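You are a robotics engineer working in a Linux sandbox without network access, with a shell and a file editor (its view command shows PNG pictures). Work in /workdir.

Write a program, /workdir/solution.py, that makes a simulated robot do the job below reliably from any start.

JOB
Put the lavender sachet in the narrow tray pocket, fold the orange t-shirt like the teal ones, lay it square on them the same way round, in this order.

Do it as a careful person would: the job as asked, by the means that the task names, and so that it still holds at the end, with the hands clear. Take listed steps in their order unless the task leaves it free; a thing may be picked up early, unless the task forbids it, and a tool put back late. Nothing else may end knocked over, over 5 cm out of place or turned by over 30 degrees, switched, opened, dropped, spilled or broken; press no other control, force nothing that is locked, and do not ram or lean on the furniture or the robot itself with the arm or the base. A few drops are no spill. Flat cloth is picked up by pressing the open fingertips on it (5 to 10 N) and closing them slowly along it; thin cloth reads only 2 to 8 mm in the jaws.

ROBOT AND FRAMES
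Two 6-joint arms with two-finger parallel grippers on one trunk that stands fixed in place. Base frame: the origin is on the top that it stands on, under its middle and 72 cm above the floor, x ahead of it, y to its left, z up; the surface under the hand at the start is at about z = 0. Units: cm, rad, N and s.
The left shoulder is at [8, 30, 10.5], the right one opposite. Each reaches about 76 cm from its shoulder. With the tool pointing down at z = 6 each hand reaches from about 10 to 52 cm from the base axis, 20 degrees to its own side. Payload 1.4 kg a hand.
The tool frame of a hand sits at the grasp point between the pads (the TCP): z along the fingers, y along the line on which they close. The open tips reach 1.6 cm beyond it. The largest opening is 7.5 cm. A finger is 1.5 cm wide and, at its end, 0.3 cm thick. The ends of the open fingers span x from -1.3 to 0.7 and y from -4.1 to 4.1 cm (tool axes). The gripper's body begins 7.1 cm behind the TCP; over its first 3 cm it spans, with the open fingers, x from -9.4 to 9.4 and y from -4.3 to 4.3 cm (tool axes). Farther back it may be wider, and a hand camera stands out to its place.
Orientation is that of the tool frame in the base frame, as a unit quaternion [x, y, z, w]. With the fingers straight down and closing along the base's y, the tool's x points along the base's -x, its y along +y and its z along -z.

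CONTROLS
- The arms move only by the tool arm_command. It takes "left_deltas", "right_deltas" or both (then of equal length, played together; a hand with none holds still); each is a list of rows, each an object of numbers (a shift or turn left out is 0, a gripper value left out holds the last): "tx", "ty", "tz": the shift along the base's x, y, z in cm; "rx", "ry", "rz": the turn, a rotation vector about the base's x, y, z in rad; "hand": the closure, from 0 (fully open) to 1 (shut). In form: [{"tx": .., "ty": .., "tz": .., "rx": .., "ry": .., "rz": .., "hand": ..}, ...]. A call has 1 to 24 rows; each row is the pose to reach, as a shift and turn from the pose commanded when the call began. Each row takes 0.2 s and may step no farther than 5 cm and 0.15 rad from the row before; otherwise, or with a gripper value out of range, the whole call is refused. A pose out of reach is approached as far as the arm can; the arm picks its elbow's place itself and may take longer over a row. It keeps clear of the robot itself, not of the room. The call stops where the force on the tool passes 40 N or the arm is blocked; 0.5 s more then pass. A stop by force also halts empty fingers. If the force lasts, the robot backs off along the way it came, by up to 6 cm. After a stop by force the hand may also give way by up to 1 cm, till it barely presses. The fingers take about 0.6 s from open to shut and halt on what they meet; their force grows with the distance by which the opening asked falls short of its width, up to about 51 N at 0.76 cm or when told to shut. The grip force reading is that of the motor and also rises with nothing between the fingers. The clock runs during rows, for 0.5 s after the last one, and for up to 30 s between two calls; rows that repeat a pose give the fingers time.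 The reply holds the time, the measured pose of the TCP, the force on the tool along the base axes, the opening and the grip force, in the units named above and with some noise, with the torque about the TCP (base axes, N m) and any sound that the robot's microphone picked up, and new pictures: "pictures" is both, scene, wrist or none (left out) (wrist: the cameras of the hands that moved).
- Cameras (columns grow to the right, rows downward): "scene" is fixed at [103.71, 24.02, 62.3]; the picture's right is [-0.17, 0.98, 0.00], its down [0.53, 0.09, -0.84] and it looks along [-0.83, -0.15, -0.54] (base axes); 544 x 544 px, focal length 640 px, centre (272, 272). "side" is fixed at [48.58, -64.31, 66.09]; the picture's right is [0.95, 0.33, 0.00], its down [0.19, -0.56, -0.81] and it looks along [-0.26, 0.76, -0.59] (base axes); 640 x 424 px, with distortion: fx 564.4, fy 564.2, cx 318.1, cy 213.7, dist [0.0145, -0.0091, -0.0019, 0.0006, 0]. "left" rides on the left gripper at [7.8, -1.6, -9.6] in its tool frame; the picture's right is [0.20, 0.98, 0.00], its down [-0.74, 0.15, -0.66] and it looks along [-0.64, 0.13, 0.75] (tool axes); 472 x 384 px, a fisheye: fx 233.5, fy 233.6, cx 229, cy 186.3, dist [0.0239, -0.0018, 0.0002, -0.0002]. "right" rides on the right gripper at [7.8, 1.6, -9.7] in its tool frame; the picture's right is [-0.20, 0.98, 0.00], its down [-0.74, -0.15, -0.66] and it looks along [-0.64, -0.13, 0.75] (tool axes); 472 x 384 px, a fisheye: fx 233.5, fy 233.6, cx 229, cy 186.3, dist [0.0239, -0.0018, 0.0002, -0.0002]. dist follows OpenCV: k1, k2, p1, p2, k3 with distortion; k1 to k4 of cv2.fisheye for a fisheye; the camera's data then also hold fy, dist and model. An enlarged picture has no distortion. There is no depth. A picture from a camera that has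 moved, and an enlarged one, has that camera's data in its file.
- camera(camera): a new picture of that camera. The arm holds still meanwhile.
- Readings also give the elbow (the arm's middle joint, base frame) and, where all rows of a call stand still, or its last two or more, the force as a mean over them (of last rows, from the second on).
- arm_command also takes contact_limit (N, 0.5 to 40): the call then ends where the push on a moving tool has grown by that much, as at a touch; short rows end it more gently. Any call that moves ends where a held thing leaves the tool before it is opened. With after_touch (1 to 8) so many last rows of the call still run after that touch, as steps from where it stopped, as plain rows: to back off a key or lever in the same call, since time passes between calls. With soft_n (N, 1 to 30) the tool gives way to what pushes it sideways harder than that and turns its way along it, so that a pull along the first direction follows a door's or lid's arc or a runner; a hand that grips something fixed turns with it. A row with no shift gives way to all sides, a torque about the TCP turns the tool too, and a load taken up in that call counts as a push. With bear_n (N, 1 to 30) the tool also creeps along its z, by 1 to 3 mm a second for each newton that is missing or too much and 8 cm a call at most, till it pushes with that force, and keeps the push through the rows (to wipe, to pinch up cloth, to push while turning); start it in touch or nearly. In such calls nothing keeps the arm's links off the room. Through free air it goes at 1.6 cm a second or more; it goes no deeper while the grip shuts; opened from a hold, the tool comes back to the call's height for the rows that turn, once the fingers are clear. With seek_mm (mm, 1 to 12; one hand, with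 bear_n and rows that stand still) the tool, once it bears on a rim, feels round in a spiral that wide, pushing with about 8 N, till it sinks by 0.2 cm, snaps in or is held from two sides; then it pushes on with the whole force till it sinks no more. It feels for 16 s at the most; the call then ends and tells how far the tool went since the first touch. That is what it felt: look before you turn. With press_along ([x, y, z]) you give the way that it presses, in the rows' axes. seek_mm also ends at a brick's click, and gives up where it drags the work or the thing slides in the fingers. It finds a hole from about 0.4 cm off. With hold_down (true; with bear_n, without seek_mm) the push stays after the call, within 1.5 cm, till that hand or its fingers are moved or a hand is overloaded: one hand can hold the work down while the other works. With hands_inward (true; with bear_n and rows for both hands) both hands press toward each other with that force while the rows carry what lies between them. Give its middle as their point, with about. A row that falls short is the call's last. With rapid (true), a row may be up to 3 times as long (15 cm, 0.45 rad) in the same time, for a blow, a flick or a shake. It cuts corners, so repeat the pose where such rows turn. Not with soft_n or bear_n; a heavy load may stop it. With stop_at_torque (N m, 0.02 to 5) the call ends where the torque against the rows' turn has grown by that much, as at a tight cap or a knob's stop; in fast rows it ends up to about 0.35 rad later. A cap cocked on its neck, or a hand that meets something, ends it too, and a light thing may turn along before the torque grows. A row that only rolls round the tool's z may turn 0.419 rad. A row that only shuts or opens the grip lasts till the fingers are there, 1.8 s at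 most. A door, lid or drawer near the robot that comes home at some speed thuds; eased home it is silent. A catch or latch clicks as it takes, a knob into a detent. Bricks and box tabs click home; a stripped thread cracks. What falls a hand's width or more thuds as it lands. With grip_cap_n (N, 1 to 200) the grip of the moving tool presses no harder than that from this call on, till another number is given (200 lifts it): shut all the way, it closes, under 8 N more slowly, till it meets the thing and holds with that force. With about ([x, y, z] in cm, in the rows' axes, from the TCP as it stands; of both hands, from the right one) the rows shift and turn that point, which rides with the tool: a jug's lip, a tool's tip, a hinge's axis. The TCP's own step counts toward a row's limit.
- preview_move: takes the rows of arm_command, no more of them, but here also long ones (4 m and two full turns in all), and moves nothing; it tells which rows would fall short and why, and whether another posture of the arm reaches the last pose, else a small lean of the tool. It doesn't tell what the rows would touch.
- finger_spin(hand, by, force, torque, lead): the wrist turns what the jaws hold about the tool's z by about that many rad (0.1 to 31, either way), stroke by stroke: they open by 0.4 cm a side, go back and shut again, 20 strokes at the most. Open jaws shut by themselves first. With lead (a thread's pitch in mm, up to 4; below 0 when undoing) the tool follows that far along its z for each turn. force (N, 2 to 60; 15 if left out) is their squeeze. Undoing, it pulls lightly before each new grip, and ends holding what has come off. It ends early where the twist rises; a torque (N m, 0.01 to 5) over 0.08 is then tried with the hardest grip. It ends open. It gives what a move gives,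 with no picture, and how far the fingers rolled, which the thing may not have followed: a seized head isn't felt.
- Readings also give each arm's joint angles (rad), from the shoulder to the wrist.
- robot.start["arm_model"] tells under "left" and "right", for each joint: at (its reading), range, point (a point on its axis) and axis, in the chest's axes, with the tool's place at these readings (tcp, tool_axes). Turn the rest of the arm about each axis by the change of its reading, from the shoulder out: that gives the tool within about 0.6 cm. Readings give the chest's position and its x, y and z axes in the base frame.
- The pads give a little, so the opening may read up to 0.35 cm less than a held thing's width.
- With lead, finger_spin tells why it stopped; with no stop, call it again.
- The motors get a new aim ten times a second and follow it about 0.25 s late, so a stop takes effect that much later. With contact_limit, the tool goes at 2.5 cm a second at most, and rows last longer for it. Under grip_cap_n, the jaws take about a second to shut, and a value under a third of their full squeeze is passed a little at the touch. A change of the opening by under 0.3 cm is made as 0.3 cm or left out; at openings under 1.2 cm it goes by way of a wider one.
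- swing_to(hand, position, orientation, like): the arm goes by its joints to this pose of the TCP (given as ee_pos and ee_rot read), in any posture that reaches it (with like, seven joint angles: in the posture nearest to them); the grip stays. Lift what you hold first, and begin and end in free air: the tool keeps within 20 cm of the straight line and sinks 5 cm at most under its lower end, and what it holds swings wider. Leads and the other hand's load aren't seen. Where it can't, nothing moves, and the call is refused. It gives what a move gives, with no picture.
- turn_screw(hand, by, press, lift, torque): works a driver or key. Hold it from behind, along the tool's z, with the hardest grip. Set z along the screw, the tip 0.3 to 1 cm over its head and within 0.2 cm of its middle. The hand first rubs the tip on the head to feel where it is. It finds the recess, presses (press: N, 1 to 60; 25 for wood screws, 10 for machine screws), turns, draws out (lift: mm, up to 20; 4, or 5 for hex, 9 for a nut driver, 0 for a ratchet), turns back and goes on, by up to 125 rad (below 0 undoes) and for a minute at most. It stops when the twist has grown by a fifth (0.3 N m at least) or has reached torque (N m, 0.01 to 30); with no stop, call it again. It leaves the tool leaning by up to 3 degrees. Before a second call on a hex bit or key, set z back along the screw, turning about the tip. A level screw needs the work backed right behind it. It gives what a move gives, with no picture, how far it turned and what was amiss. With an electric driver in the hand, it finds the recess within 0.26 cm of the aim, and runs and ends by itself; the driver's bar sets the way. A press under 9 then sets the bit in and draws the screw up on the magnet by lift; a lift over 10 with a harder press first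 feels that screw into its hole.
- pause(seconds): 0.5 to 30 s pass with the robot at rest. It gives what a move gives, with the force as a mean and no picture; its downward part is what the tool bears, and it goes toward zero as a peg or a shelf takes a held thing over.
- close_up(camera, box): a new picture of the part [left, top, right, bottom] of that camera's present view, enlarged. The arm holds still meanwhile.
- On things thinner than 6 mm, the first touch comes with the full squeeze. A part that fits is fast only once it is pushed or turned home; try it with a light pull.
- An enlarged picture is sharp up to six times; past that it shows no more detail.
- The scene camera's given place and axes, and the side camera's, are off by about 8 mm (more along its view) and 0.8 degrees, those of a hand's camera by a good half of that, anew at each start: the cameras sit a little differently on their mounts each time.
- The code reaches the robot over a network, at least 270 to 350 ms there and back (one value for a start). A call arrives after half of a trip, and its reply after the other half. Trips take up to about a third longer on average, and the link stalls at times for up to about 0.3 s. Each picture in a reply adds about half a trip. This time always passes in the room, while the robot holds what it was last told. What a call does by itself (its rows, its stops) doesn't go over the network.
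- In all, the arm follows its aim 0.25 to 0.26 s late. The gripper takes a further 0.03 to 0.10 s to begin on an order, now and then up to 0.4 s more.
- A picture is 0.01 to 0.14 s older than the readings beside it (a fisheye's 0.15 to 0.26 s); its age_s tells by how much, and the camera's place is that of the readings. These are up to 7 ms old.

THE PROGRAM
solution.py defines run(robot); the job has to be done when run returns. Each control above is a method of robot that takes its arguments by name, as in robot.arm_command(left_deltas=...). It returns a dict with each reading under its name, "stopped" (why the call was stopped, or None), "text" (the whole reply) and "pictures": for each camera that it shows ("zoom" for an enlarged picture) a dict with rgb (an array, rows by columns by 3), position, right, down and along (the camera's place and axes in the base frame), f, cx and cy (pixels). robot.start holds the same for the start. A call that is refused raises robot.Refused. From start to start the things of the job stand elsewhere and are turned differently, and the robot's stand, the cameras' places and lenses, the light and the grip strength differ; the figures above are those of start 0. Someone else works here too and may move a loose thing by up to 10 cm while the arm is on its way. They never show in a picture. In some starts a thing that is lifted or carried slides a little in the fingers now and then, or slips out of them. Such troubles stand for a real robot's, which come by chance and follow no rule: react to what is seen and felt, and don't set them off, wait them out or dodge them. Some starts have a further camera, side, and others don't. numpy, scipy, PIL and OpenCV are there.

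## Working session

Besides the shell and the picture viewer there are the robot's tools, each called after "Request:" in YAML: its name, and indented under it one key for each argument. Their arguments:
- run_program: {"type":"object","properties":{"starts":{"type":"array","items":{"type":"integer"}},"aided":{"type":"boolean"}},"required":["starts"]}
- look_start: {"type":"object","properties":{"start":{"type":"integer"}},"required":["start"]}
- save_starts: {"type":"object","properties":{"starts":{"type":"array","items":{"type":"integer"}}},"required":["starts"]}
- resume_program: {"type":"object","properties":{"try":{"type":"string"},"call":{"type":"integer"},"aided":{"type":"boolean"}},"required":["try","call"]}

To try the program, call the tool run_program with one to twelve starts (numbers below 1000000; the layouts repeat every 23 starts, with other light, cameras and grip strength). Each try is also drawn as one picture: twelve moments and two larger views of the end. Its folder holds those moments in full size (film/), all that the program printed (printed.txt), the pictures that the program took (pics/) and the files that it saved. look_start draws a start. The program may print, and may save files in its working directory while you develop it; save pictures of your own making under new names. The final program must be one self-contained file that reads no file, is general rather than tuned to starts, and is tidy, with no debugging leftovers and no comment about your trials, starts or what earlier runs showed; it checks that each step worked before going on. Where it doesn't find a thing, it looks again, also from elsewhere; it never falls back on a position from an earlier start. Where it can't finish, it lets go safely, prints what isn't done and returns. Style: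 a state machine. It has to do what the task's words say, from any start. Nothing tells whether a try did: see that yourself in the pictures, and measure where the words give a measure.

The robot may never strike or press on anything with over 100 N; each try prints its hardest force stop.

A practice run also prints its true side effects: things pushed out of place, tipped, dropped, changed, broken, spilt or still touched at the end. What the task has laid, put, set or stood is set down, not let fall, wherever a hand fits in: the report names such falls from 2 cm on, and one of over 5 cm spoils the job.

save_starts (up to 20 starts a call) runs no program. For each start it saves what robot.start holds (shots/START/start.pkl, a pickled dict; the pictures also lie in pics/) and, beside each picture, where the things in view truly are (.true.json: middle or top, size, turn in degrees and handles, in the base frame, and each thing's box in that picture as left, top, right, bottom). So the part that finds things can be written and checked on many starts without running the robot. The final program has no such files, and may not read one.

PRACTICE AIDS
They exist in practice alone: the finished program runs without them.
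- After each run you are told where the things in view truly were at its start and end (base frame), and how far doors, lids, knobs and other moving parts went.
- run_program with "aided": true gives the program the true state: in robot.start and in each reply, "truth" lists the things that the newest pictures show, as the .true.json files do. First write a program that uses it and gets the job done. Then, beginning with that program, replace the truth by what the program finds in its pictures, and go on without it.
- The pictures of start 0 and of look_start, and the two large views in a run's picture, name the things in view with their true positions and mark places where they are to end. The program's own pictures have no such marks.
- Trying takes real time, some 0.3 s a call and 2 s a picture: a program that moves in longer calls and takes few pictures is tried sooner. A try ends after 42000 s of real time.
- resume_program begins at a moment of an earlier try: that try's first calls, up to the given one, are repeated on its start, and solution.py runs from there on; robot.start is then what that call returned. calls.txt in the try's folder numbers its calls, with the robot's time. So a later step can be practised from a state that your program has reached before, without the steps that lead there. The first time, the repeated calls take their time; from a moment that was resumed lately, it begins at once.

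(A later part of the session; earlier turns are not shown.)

View /tmp/a.png

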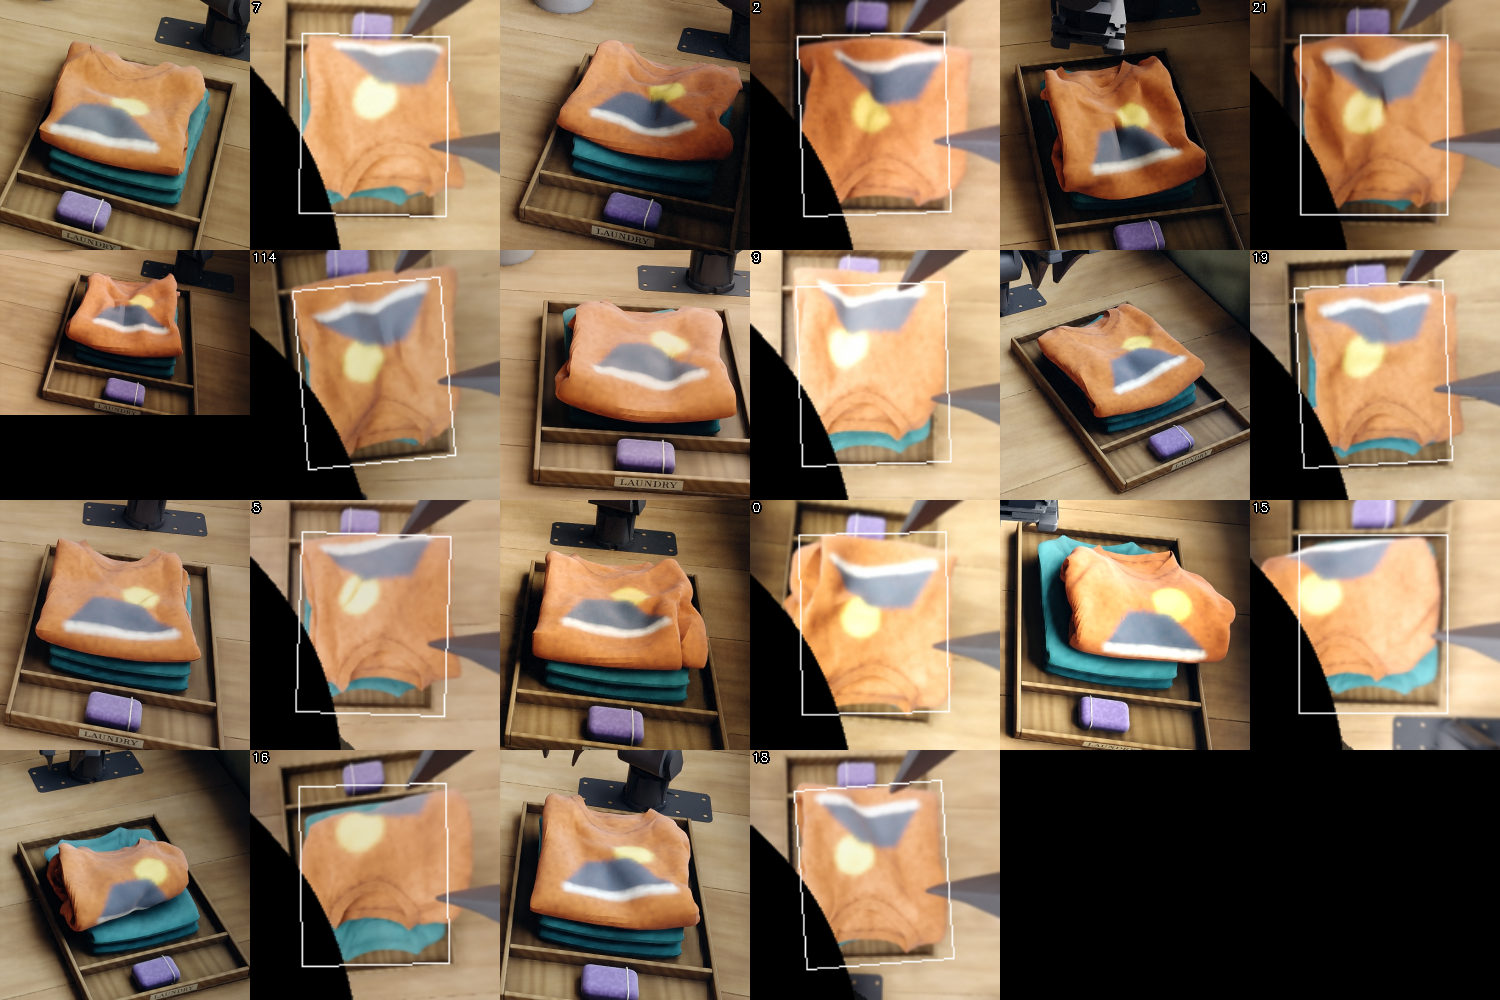

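```bash
cd /workdir && cat src/d_job.py
```

```text
# ---------------------------------------------------------------- handling cloth

PILE, TRAY, POCKET_FLOOR = (22.9, 18.9, 4.8), (33.6, 24.0, 2.4), 0.6
SHIRT_LENGTH, COLLAR = 42.8, 5.3
HOVER, THINNEST_HOLD, FIRM_HOLD, ALL_LAYERS = 4.8, 0.08, 0.13, 0.45
AHEAD = np.array([1.0, 0.0])


def first_workable(plan, choices):
    """The first of several choices for which `plan` finds a way."""
    for choice in choices[:-1]:
        try:
            plan(choice)
            return choice
        except Trouble:
            continue
    return choices[-1]


class Grip:
    """A corner or edge of the shirt and the way to take it: the inner finger lands `bite` from it, along `inward`.

    While the jaws shut, the hand's dip grows by `rock`, which keeps the outer finger down at the cloth's edge.
    """

    def __init__(self, point, outward, inward, corner=False, offset=0.0, bite=3.3, opening=4.0, doubt=4.0, rock=0.0, **attitude):
        self.point, self.outward, self.inward = point, unit(outward), unit(inward)
        self.corner, self.offset, self.bite, self.opening, self.doubt, self.rock = corner, offset, bite, opening, doubt, rock
        self.attitudes = attitudes(self.inward, **attitude)

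    def inside(self, depth):
        return self.point + self.offset + depth * self.inward

    def middle(self):
        return self.inside(self.bite - self.opening / 2)

    def find(self, outline, reach):
        if self.corner:
            return outline.corner(self.outward, self.point, reach)
        return outline.edge(self.point, self.outward, reach)


class Handling:
    """Looking at the shirt, taking hold of it and letting it go."""

    def __init__(self, robot):
        self.arms = Arms(robot)
        self.eyes = Eyes(self.arms)
        self.lane, self.table = 0.0, None

    def outline(self, *views):
        outline = Outline()
        for view in views:
            outline.add(view, self.table)
        return outline

    def parked(self, hand):
        p = [26, self.lane + SIDE[hand] * 26, 19]
        return To(p, tool(0.3 * azimuth(hand, p)))

    def park(self):
        """Takes the hands out of the fixed camera's view of the work."""
        step = {hand: self.parked(hand) for hand in HANDS}
        if any(norm(step[hand].p - self.arms.aim[hand][0]) > 0.1 for hand in HANDS):
            self.arms.move(step)

    def tour(self, z):
        """Views of the table from the hands, one place after another."""
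        for hand, y in (('left', 40), ('left', 22), ('left', 4), ('right', -14), ('right', -32)):
            for x in (46, 32):
                self.arms.move({other: self.parked(other) for other in HANDS} | {hand: To([x, y, 15], tool(azimuth(hand, [x, y])), WIDE_OPEN)},
                               look=True)
                yield self.eyes.hand(hand, z)

    def search(self, name, find, z):
        """Looks with the hands for a thing that the fixed camera doesn't show."""
        found = next(filter(None, map(find, self.tour(z))), None)
        if found is None:
            raise Trouble(f'the {name} is not in sight')
        return found

    def scene_outline(self, z):
        """The outline in the fixed camera's picture, sharpened by an enlarged one."""
        outline = self.outline(self.eyes.scene(z))
        if outline.cloth.any():
            outline.add(self.eyes.scene(z, grown(outline.cloth, 6 * SCALE)), self.table)
        return outline

    def hand_view(self, hand, near, z):
        """The newest view from a hand; where glare hides the colours around `near`, an enlarged one of that part."""
        view, around = self.eyes.hand(hand, z), norm(GRID - near) < 9
        return view if view.glare(around) < 0.25 else self.eyes.hand(hand, z, around & view.seen)

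    def overview(self, z=0.3):
        self.park()
        outline = self.scene_outline(z)
        if area(outline.cloth) < 100:
            outline = self.outline(*self.tour(z))
        if area(outline.cloth) < 100:
            raise Trouble('the shirt is not in sight')
        return outline

    def abreast(self, x, span, z, R=None, rows=1):
        """A step that holds the hands side by side over the lane."""
        places = {hand: [x, self.lane + SIDE[hand] * span / 2, z] for hand in HANDS}
        return {hand: To(p, R[hand] if R else tool(azimuth(hand, p)), rows=rows) for hand, p in places.items()}

    def shifted(self, hands, level, up, jaws=None, rows=1):
        """A step that shifts hands from where they are now; `level` gives each hand's shift along the table."""
        return {hand: To(off_base(hand, self.arms.aim[hand][0] + at(level(hand), up)), None, jaws, rows) for hand in hands}

    def look_closely(self, hand, grip, z=0.2, farther=0.0):
        """Moves a grip to where the hand's camera sees it, if that is within its doubt or `farther` beyond."""
        reach, outline = grip.doubt + farther, self.outline(self.hand_view(hand, grip.point, z))
        found = grip.find(outline, reach + 1)
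        if found is not None and norm(found - grip.point) < reach:
            if grip.corner and reach <= 4:
                self.eyes.calibrate(at(grip.point, z), at(found, z))
            grip.point = found
        return outline

    def pinch_attitudes(self, grips):
        return self.arms.choose({hand: ([at(grip.middle(), z) for z in (-0.5, HOVER)], *grip.attitudes) for hand, grip in grips.items()})

    def approach(self, step):
        """Comes down to a step from above, and takes pictures there."""
        self.arms.move({hand: to._replace(p=off_base(hand, to.p + 3 * UP)) for hand, to in step.items()}, step, look=True)

    def pinch(self, grips, press=0.7):
        """Takes the grips, a dict by hand, pressing the open fingertips on the cloth and closing them along it.

        The hands' cameras correct the grips, and a hand that closes on nothing looks and tries again.
        """
        arms, R = self.arms, self.pinch_attitudes(grips)
        for hand, grip in grips.items():
            grip.inward = unit(R[hand][:2, 1] * np.sign(R[hand][:2, 1] @ grip.inward))
        empty = grips

        def step(z, opening=1.0, rows=1):
            return {hand: To(at(grip.middle(), z), lean(R[hand], grip.inward, -opening * grip.rock * (1 - attempt / 3)), opening * grip.opening, rows)
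                    for hand, grip in empty.items()}

        for attempt in range(3):
            if attempt:
                arms.move(step(0.8, rows=4), step(HOVER), look=True)
            else:
                self.approach(step(HOVER))
            for hand, grip in empty.items():
                self.look_closely(hand, grip, farther=3.0 * attempt)
            self.shut(step(2.2, rows=2), step(-press, rows=3), step(-press - 0.1), step(-press - 0.4 - 0.3 * attempt, 0, 5), step(-0.9, 0, 2))
            empty = {hand: grip for hand, grip in grips.items() if arms.width(hand) < FIRM_HOLD}
            if not empty:
                return
        raise Trouble('the fingers close on nothing')

    def shut(self, *steps):
        """Plays steps that end with shut jaws; cloth that escapes a finger on the way doesn't end them."""
        try:
            self.arms.move(*steps)
        except Slipped:
            self.arms.move(steps[-1], steps[-1])

    def gather(self, grips):
        """Takes a stack of layers by its sides: the inner fingers hold it down and the outer ones push its edges up to them.

        Returns the outlines that the hands saw just before.
        """
        arms, R = self.arms, self.pinch_attitudes(grips)

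        def step(closure, z, rows=1):
            poses = {}
            for hand, grip in grips.items():
                opening, leant = (1 - closure) * grip.opening, lean(R[hand], grip.inward, closure * grip.rock)
                to_inner = leant[:, 1] * np.sign(leant[:2, 1] @ grip.inward) * opening / 2
                middle = grip.inside(grip.bite - 0.8 * closure) - to_inner[:2]
                poses[hand] = To(at(middle, z + abs(to_inner[2])), leant, opening, rows)
            return poses

        self.approach(step(0, HOVER))
        outlines = [self.look_closely(hand, grip, 0.8) for hand, grip in grips.items()]
        self.shut(step(0, 2.5, 2), step(0, -0.4, 3), step(0, -0.5), step(0.5, -0.5, 4), step(1, -0.3, 4), step(1, -0.2, 2))
        if min(map(arms.width, grips)) < ALL_LAYERS:
            raise Trouble('the fingers missed some layers of the folded shirt')
        return outlines

    def swing_over(self, landings, count=6, stride=3.0):
        """Carries the hands in arcs to their landings, a dict of hand -> (position, orientation, height of the arc)."""
        steps = [{} for _ in range(count)]
        for hand, (p, R, height) in landings.items():
            start, R_start = at(self.arms.aim[hand][0], 0.2), self.arms.aim[hand][1]
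            for step, f in zip(steps, np.arange(1, count + 1) / count):
                level = start + (p - start) * (1 - math.cos(f * math.pi)) / 2
                z = start[2] + f * (p[2] - start[2]) + height * math.sin(f * math.pi)
                step[hand] = To(at(level, z), turn(f * turn_between(R_start, R)) @ R_start)
        self.carry(*steps, stride=stride)

    def carry(self, *steps, **options):
        """Moves with cloth in the hands, and checks that it stayed there."""
        holding = [hand for hand in HANDS if self.arms.jaws[hand] == 0]
        self.arms.move(*steps, **options)
        if any(self.arms.width(hand) < THINNEST_HOLD for hand in holding):
            raise Slipped('the cloth has left the fingers')

    def let_go(self, wipes):
        """Opens the hands and draws each along its wipe, which rolls out the pinched tuft, then lifts them."""
        def step(share, up, rows):
            return self.shifted(wipes, lambda hand: share * wipes[hand], up, 2.8, rows)

        self.arms.move(step(0.4, 0.1, 3), step(1.0, 0.3, 2), step(1.25, 7.0, 2))


# ---------------------------------------------------------------- the job

Part = namedtuple('Part', 'stations held unfolded widest crease ahead bite z')


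class Job(Handling):
    """The state machine. Each state looks, checks what came before, acts, and returns the next state."""

    MOST_VISITS, MOST_TROUBLES, MOST_SPREADS = 12, 4, 4
    PARTS = (Part((4, 7), 7, 15.0, 12.0, 8.25, -0.7, 2.5, 1.3), Part((27, 30, 33), 30, 18.7, 12.0, 8.15, 1.1, 2.8, 1.7))

    def __init__(self, robot):
        super().__init__(robot)
        self.pile = self.shirt = None
        self.table_edge = 0.0
        self.visits, self.troubles, self.folds = Counter(), Counter(), Counter()
        self.to_do = ['put the sachet in the pocket', 'fold the t-shirt', 'lay it on the pile']

    def run(self):
        state = self.survey
        while state and self.visits[state] < self.MOST_VISITS and self.troubles[state] < self.MOST_TROUBLES:
            self.visits[state] += 1
            try:
                state = state()
            except Trouble as trouble:
                print(f'{state.__name__}: {trouble}')
                self.troubles[state] += 1
                state = self.recover(state)
        self.release_all()
        print('Not done: ' + '; '.join(self.to_do) if self.to_do else 'Done.')

    def done(self, task):
        self.to_do = [other for other in self.to_do if task not in other]

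    def recover(self, state):
        """Lets go, and goes back to the state that looks at how things lie now."""
        self.release_all()
        self.eyes.forget()
        return {self.spread_by_sleeves: self.take_first_sleeve, self.spread_by_hem: self.check_flat, self.check_flat: self.spread_by_hem,
                self.fold_in_half: self.check_fold, self.unfold: self.check_fold, self.stack: self.check_fold}.get(state, state)

    def release_all(self):
        """Sets down what the hands hold and takes them out of the way."""
        arms = self.arms
        holding = [hand for hand in HANDS if arms.jaws[hand] < 2.5]
        try:
            if holding:
                too_near_tray = max(arms.aim[hand][0][1] for hand in holding) - self.lane - 12
                if too_near_tray > 0 and self.table is not None:
                    arms.move(self.shifted(holding, lambda hand: [0, -too_near_tray], 0))
                arms.move({hand: To(at(arms.aim[hand][0], 2 + arms.space.height(arms.aim[hand][0][:2]))) for hand in holding})
                self.let_go({hand: np.zeros(2) for hand in holding})
            self.park()
        except Trouble as trouble:
            print(f'letting go: {trouble}')

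    # ---- the pile and the sachet

    def survey(self):
        self.find_pile()
        self.find_pocket()
        self.lane = float(np.clip(self.beside_pile(34), -17, 3))
        return self.stow_sachet

    def beside_pile(self, by):
        return self.pile.point(-8)[1] - by

    def find_pile(self):
        """Finds the pile and the way it is turned with the fixed camera, then its exact place with the left hand's camera."""
        self.park()
        seen = self.eyes.scene(3.8).pile()
        self.set_pile(Frame(seen.point(-1.5), seen.along) if seen else self.search('teal pile', View.pile, 3.8))
        for _ in range(2):
            self.arms.move({'left': To(at(self.pile.point(-5), 9), tool(angle(self.pile.along)), WIDE_OPEN)}, look=True)
            close, tips = self.eyes.hand('left', 3.8).pile(), self.arms.pose('left')[0][:2]
            if close is None:
                raise Trouble("the teal pile doesn't show from close by")
            before, under_tips = self.pile, Frame(tips, self.pile.along)
            self.set_pile(Frame(under_tips.point(0.6 - close.s(tips), -0.3 - close.t(tips)), before.along))
            if norm(before.origin - self.pile.origin) < 2.5:
                break
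        if seen:
            self.eyes.calibrate(at(seen.point(-1.5), 3.8), at(self.pile.origin, 3.8))

    def set_pile(self, pile):
        """Takes the frame at the pile's far edge; the tray and its pocket lie around it."""
        self.pile = pile
        middle, tray = (Frame(pile.point(ahead - PILE[0] / 2), pile.along) for ahead in (0.0, 3.2))
        self.pocket = Frame(pile.point(4.95), pile.along)
        self.arms.space.blocks, self.arms.space.wall = [(tray, TRAY), (middle, PILE)], tray.origin[1] + 26
        self.over_pile = middle.covers(GRID, PILE, 5.0)
        self.beside_tray = (GRID[..., 0] > 9) & (tray.t(GRID) < -13) & (tray.t(GRID) > -80)

    def find_pocket(self):
        """Looks down into the pocket, with the hand turned as it will be with the sachet."""
        place = self.pocket.origin
        self.arms.move({'left': To(at(place, 9), tool(self.sachet_yaw(place, self.pocket.across)), WIDE_OPEN)},
                       {'left': To(at(place, 6), rows=2)}, look=True)
        self.pocket = self.eyes.hand('left', TRAY[2]).pocket(self.pocket) or self.pocket

    def find_sachet(self):
        self.park()
        return self.eyes.scene(1.3).sachet() or self.search('sachet', View.sachet, 1.3)

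    @staticmethod
    def sachet_yaw(xy, along):
        """The yaw at which the left hand closes across a sachet lying at xy."""
< truncated lines 321-404 >
....5), self.abreast(24, 41, 38.5, rows=4))
        self.carry(self.abreast(30, 41, 27.5), self.abreast(far - 12, 41, 12.5), self.abreast(far, 41, 2.0))
        self.let_go({hand: np.zeros(2) for hand in HANDS})
        return self.spread_by_hem

    @staticmethod
    def near_corners(outline):
        """The two corners of the shirt that are nearest the robot, and the frame between them."""
        frame = Frame(outline.middle(), AHEAD)
        for _ in range(2):
            corners = {hand: outline.corner(unit(SIDE[hand] * frame.across - 1.2 * frame.along), frame.origin, 40) for hand in HANDS}
            if any(corner is None for corner in corners.values()) or norm(corners['left'] - corners['right']) < 9:
                raise Trouble("the hem's corners don't show")
            frame = Frame((corners['left'] + corners['right']) / 2, left_of(corners['right'] - corners['left']))
        return corners, frame

    def collar_points(self, outline, frame):
        """The two points of the collar, which reach farthest along the frame. A hand looks if they may be out of sight."""
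        def far_end():
            return Frame(frame.point(frame.s(GRID[largest(outline.cloth)]).max() - 1), frame.along)

        if not outline.seen[far_end().covers(GRID, (3.5, 15))].all():
            hand = 'left' if self.lane > 0 else 'right'
            self.arms.move({hand: To(at(far_end().origin, 7), tool(angle(frame.along)), WIDE_OPEN)}, look=True)
            outline.add(self.hand_view(hand, far_end().origin, 0.3), self.table)
        points = {hand: outline.corner(frame.along, far_end().point(0, SIDE[hand] * COLLAR), 4.5) for hand in HANDS}
        if any(point is None for point in points.values()):
            raise Trouble("the collar doesn't show")
        return points

    def measure(self, outline):
        """Sets the spread shirt's frame, from the middle of its hem toward its collar, and tells whether it lies flat."""
        _, hem = self.near_corners(outline)
        sides = [[outline.edge(hem.point(s, SIDE[hand] * 15), SIDE[hand] * hem.across, 6) for hand in HANDS] for s in range(6, 21, 3)]
        sides = np.array([pair for pair in sides if all(edge is not None for edge in pair)])
        if len(sides) < 2:
            raise Trouble("the shirt's sides don't show")
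        waist, width = sides.mean((0, 1)), np.median(norm(sides[:, 0] - sides[:, 1]))
        collar = self.collar_points(outline, Frame(waist, hem.along))
        neck, spread = (collar['left'] + collar['right']) / 2, collar['left'] - collar['right']
        axis = Frame(waist, neck - waist)
        middle = axis.point(axis.s(hem.origin))
        edge = outline.edge(middle, -axis.along, half=6)
        self.shirt = Frame(middle if edge is None else edge, axis.along)
        return width > 27.5 and self.shirt.s(neck) > 39.0 and abs(spread @ axis.along) < 2.6

    def spread_by_hem(self):
        """Hangs the shirt by the corners of its hem and draws it over the table's edge onto the table, the collar last."""
        corners, hem = self.near_corners(self.overview())
        grips = first_workable(self.pinch_attitudes, [
            {hand: Grip(corners[hand], SIDE[hand] * hem.across - hem.along, 0.5 * hem.along - SIDE[hand] * hem.across,
                        corner=True, offset=up * hem.along, turned=[SIDE[hand]]) for hand in HANDS} for up in (0.7, 2.0, 3.3, 4.6)])
        self.pinch(grips)
        self.lane = max(self.lane, min(self.beside_pile(32.2), -9.0))
        up, span = norm(grips['left'].offset) - 0.7, 26.5
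        last = self.table_edge - SHIRT_LENGTH
        near = max(np.clip(last - 1.7, 13.5, 17.0), min(clear_of_base(self.lane - 8, 12.5) + 5.6, last + 0.7), clear_of_base(self.lane - span / 2, 12.0)) + up
        ends = self.abreast(near, span, 1.4)
        R = self.arms.choose({hand: ([np.array(ends[hand].p)], *attitudes(0.2 * AHEAD - [0, SIDE[hand]], turned=[SIDE[hand]], firm=0.3))
                              for hand in HANDS})

        def beyond_edge(by, z, rows=1):
            reach = min(farthest_x(hand, self.lane + SIDE[hand] * span / 2, z - up) for hand in HANDS)
            return self.abreast(min(self.table_edge + by, reach), span, z - up, rows=rows)

        self.carry(self.shifted(HANDS, lambda hand: 2 * hem.along, 6.4, rows=2), beyond_edge(-18, 28.5), beyond_edge(-1, 46),
                   beyond_edge(3.5, 44, 2), beyond_edge(4.5, 41.5, 2))
        self.carry(beyond_edge(0, 38.5, 2), self.abreast(near + 19, span, 17.3),
                   self.abreast(near + 6, span, 5.0, R), self.abreast(near, span, 1.4, R, rows=3))
        self.let_go({hand: np.zeros(2) for hand in HANDS})
        return self.check_flat

    def check_flat(self):
        flat = self.measure(self.overview())
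        return self.fold_sides if flat or self.visits[self.spread_by_hem] >= self.MOST_SPREADS else self.spread_by_hem

    # ---- folding

    def half_width(self, outline, hand, stations):
        """How far the shirt reaches out on a hand's side, at most, at these distances from the hem."""
        outward = SIDE[hand] * self.shirt.across
        edges = [outline.edge(self.shirt.point(s) + 15 * outward, outward, reach=11) for s in stations]
        return max((SIDE[hand] * self.shirt.t(edge) for edge in edges if edge is not None), default=None)

    def fold_sides(self):
        """Folds in the next part of a side that still reaches out too far."""
        outline = self.overview(0.8)
        for hand in HANDS:
            for part in self.PARTS:
                reach = self.half_width(outline, hand, part.stations)
                if (reach or part.unfolded * (not self.folds[hand, part])) > part.widest and self.folds[hand, part] < 2:
                    self.folds[hand, part] += 1
                    self.fold_part(hand, part, reach or part.unfolded)
                    return self.fold_sides
        return self.fold_in_half

    def fold_part(self, hand, part, reach):
        shirt, outward = self.shirt, SIDE[hand] * self.shirt.across
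        grip = Grip(shirt.point(part.held) + reach * outward, outward, -outward, bite=part.bite, opening=part.bite + 0.8)
        self.pinch({hand: grip})
        held = grip.inside(grip.bite)
        landing = held - 2 * max((held - shirt.origin) @ outward - part.crease, 1.5) * outward + part.ahead * shirt.along
        height = max(3.2, 0.36 * norm(landing - grip.middle()))
        self.swing_over({hand: (at(landing, part.z), lean(self.arms.aim[hand][1], outward, 0.45), height)})
        self.let_go({hand: -2.5 * outward})

    OVERHANG, INNER, RELEASE, LEAN, ARC, PITCH = 5.9, 3.6, 2.0, 0.1, 6.0, 0.6

    def hem_middle(self, outline):
        """The middle of the hem, now that the sides are folded in."""
        shirt = self.shirt
        sides = [outline.edge(shirt.point(4.5, SIDE[hand] * 8), SIDE[hand] * shirt.across, half=2.5) for hand in HANDS]
        middle = shirt.origin if any(side is None for side in sides) else shirt.point(0, shirt.t(np.mean(sides, 0)))
        edge = outline.edge(middle, -shirt.along, half=5)
        return middle if edge is None else edge

    def shoulders(self, outline, collar):
        """For each hand the place on the shoulder's edge that lies just within the side's crease."""
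        shirt, points = self.shirt, {}
        for hand, point in collar.items():
            outward = SIDE[hand] * shirt.across
            side = outline.edge(point + 3.2 * outward - 3.5 * shirt.along, outward, 4.5, 1.0)
            beside = 1.5 if side is None else np.clip((side - point) @ outward - 0.8, 0.0, 3.0)
            points[hand] = point + beside * outward - (0.6 + 0.55 * beside) * shirt.along
        return points

    def turn_half_over(self, shoulders, way, edge_to, bite):
        """Takes the shoulders, with the flaps on them, `way` (+1 or -1) along the shirt till their edges lie at the distances `edge_to`.

        The hands pass low, so that the sleeves have no room to swing out.
        """
        shirt, outward = self.shirt, {hand: SIDE[hand] * self.shirt.across for hand in HANDS}
        onward, sides = way * shirt.along, {hand: [-way * SIDE[hand]] for hand in HANDS}
        grips = first_workable(self.pinch_attitudes, [
            {hand: Grip(shoulders[hand], -onward, onward - 0.55 * outward[hand], offset=deeper * onward, bite=bite, opening=bite + 1.3, doubt=2.5,
                        rock=0.8 * dip, dip=dip, tilt=0.4, turned=sides[hand]) for hand in HANDS}
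            for dip, deeper in ((0.3, 0), (0.15, 0), (0.15, 1), (0.05, 1), (0.05, 2), (0.05, 3))])
        self.pinch(grips, press=1.3)
        landings = {hand: at(shirt.point(edge_to[hand] + shirt.s(grip.point) - shirt.s(grip.inside(bite)), shirt.t(grip.middle()) + 0.25 * SIDE[hand]), 3.0)
                    for hand, grip in grips.items()}

        def landing_attitudes(wipes):
            return self.arms.choose({hand: ([p, p + at(-2 * onward, 4)], *attitudes(wipes[hand], 0.4, -0.2, True, sides[hand]))
                                     for hand, p in landings.items()})

        def step(along_wipe, up):
            return self.shifted(HANDS, lambda hand: along_wipe * wipes[hand], up, 3.4, 3)

        wipes = first_workable(landing_attitudes, [{hand: unit(onward + out * outward[hand]) for hand in HANDS} for out in (0.55, -0.2, -0.6)])
        R = landing_attitudes(wipes)
        self.swing_over({hand: (landings[hand], R[hand], self.ARC) for hand in HANDS}, count=8, stride=3.5)
        self.arms.move(step(0.8, 0.1), step(2.6, 0.6), step(3.0, 7.5))

    def fold_in_half(self):
        """Lays the collar just beyond the hem."""
        hem, outline = self.hem_middle(self.overview(1.0)), self.overview(0.5)
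        collar = self.collar_points(outline, self.shirt)
        neck = (collar['left'] + collar['right']) / 2
        shirt = self.shirt = Frame(hem, neck - hem)
        shoulders = self.shoulders(outline, collar)
        self.turn_half_over(shoulders, -1, {hand: shirt.s(neck) - shirt.s(shoulders[hand]) - self.OVERHANG for hand in HANDS}, 3.3)
        return self.check_fold

    def unfold(self):
        """Lays the upper half back, for another go."""
        shirt, outline = self.shirt, self.overview(1.0)
        shoulders = {hand: outline.edge(shirt.point(-2.5, SIDE[hand] * 6.5), -shirt.along, 6, 1.0) for hand in HANDS}
        if any(point is None for point in shoulders.values()):
            raise Trouble("the shoulders don't show")
        self.turn_half_over(shoulders, 1, {hand: SHIRT_LENGTH + 0.5 for hand in HANDS}, 2.7)
        return self.fold_sides

    @staticmethod
    def extents(frame, points):
        """The near, far, right and left bounds of points in a frame."""
        return (*np.percentile(frame.s(points), [0.5, 99]), *np.percentile(frame.t(points), [0.7, 99.3]))

    def squared(self, frame, points):
        """The frame, turned a little so that its box around the points is smallest."""
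        def turned(by):
            return Frame(frame.origin, heading(angle(frame.along) + by))

        def cost(by):
            return math.log(np.prod([np.ptp(np.percentile(v, [2, 98])) for v in (turned(by).s(points), turned(by).t(points))])) + 0.6 * by ** 2

        return turned(min(np.arange(-0.25, 0.251, 0.01), key=cost))

    def check_fold(self):
        """Turns the shirt's frame square to the folded shirt."""
        self.packet = GRID[largest(self.overview(1.3).cloth)]
        near, far, right, left = self.extents(self.shirt, self.packet)
        if far - near > 36:
            return self.fold_in_half
        if not 17 < far - near < 28:
            raise Trouble('the shirt is not folded in half')
        self.shirt = self.squared(self.shirt, self.packet)
        self.done('fold')
        return self.stack

    # ---- onto the pile

    def fold_on_pile(self, near):
        """Frame on the shirt's fold as the fixed camera shows it against the pile, or None."""
        return straight_edge(np.sqrt(self.eyes.scene(PILE[2] + 1.0).rgb[..., 0]), Frame(near, self.pile.along))

    def stack(self):
        """Lifts the folded shirt by the sides of its open end, lays it on the pile, the fold first, and draws it square."""
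        self.find_pile()
        arms, shirt = self.arms, self.shirt
        near, far = self.extents(shirt, self.packet)[:2]
        held = np.clip(near + 8.0, 3.5, 4.5) + 1.5 * self.troubles[self.stack]
        sides = self.extents(shirt, self.packet[abs(shirt.s(self.packet) - held) < 1.5])[:1:-1]
        bite = np.clip((sides[0] - sides[1]) / 2 - self.INNER, 4.0, 6.1)
        grips = {hand: Grip(shirt.point(held, t), SIDE[hand] * shirt.across, -SIDE[hand] * shirt.across, bite=bite, opening=bite + 1.4,
                            doubt=2.0, rock=0.25, dip=0.2, loose=True, turned=[SIDE[hand]], firm=2.0) for hand, t in zip(HANDS, sides)}
        close_views = [shirt.s(GRID[largest(outline.cloth)]) for outline in self.gather(grips) if area(outline.cloth) > 100]
        near = np.mean([near] + [np.clip(np.percentile(s, 0.3), near - 2, near + 2) for s in close_views])
        start = Frame((grips['left'].point + grips['right'].point) / 2, shirt.along)
        end = Frame(self.pile.point(held + 0.7 - (near + far + PILE[0]) / 2, -0.1), heading(angle(self.pile.along) - 0.02 - 0.0022 * self.pile.origin[1]))
        half_span = norm(grips['left'].point - grips['right'].point) / 2 - bite + 1.1
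        hang, top = far - held, PILE[2]
        R_start = {hand: lean(arms.aim[hand][1], grip.inward, self.LEAN) for hand, grip in grips.items()}

        def step(frame, s, z, rows=1, pitch=0.0):
            turned = turn(at(pitch * frame.across, 0)) @ turn([0, 0, angle(frame.along) - angle(start.along)])
            places = {hand: frame.point(s, SIDE[hand] * half_span) for hand in HANDS}
            return {hand: To(at(xy, z + droop(hand, xy)), turned @ R_start[hand], rows=rows) for hand, xy in places.items()}

        self.carry(step(start, 0.7, 4, 3), step(start, 0.3 * hang, 0.65 * hang), stride=3.0)
        self.carry(step(start, hang - 5, top + hang + 1.2), step(end, hang - 4.5, top + hang + 1.2), step(end, hang - 4.5, top + hang - 0.3, 3),
                   step(end, hang - 5.5, top + 0.7 * hang), step(end, 5, top + 6.3, 1, self.PITCH), step(end, 2.4, top + 4, 2, self.PITCH),
                   step(end, 0, top + self.RELEASE, 5, 0.35), stride=2.8)

        def withdrawn(out, up, rows):
            return {hand: To(arms.aim[hand][0] + at(SIDE[hand] * out * end.across, up), None, 3.0, rows) for hand in HANDS}

        arms.move(withdrawn(1.5, 0.6, 4), withdrawn(bite + 0.5, 2.2, 4), withdrawn(bite + 1.5, 8, 2))
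        return self.check_stack

    def check_stack(self):
        self.park()
        fold = self.fold_on_pile(self.pile.point(-0.5))
        if fold and abs(self.pile.s(fold.origin) - 1.2) < 2.5 and abs(fold.along @ self.pile.across) < 0.17:
            self.done('pile')
        return None


def run(robot):
    Job(robot).run()
```

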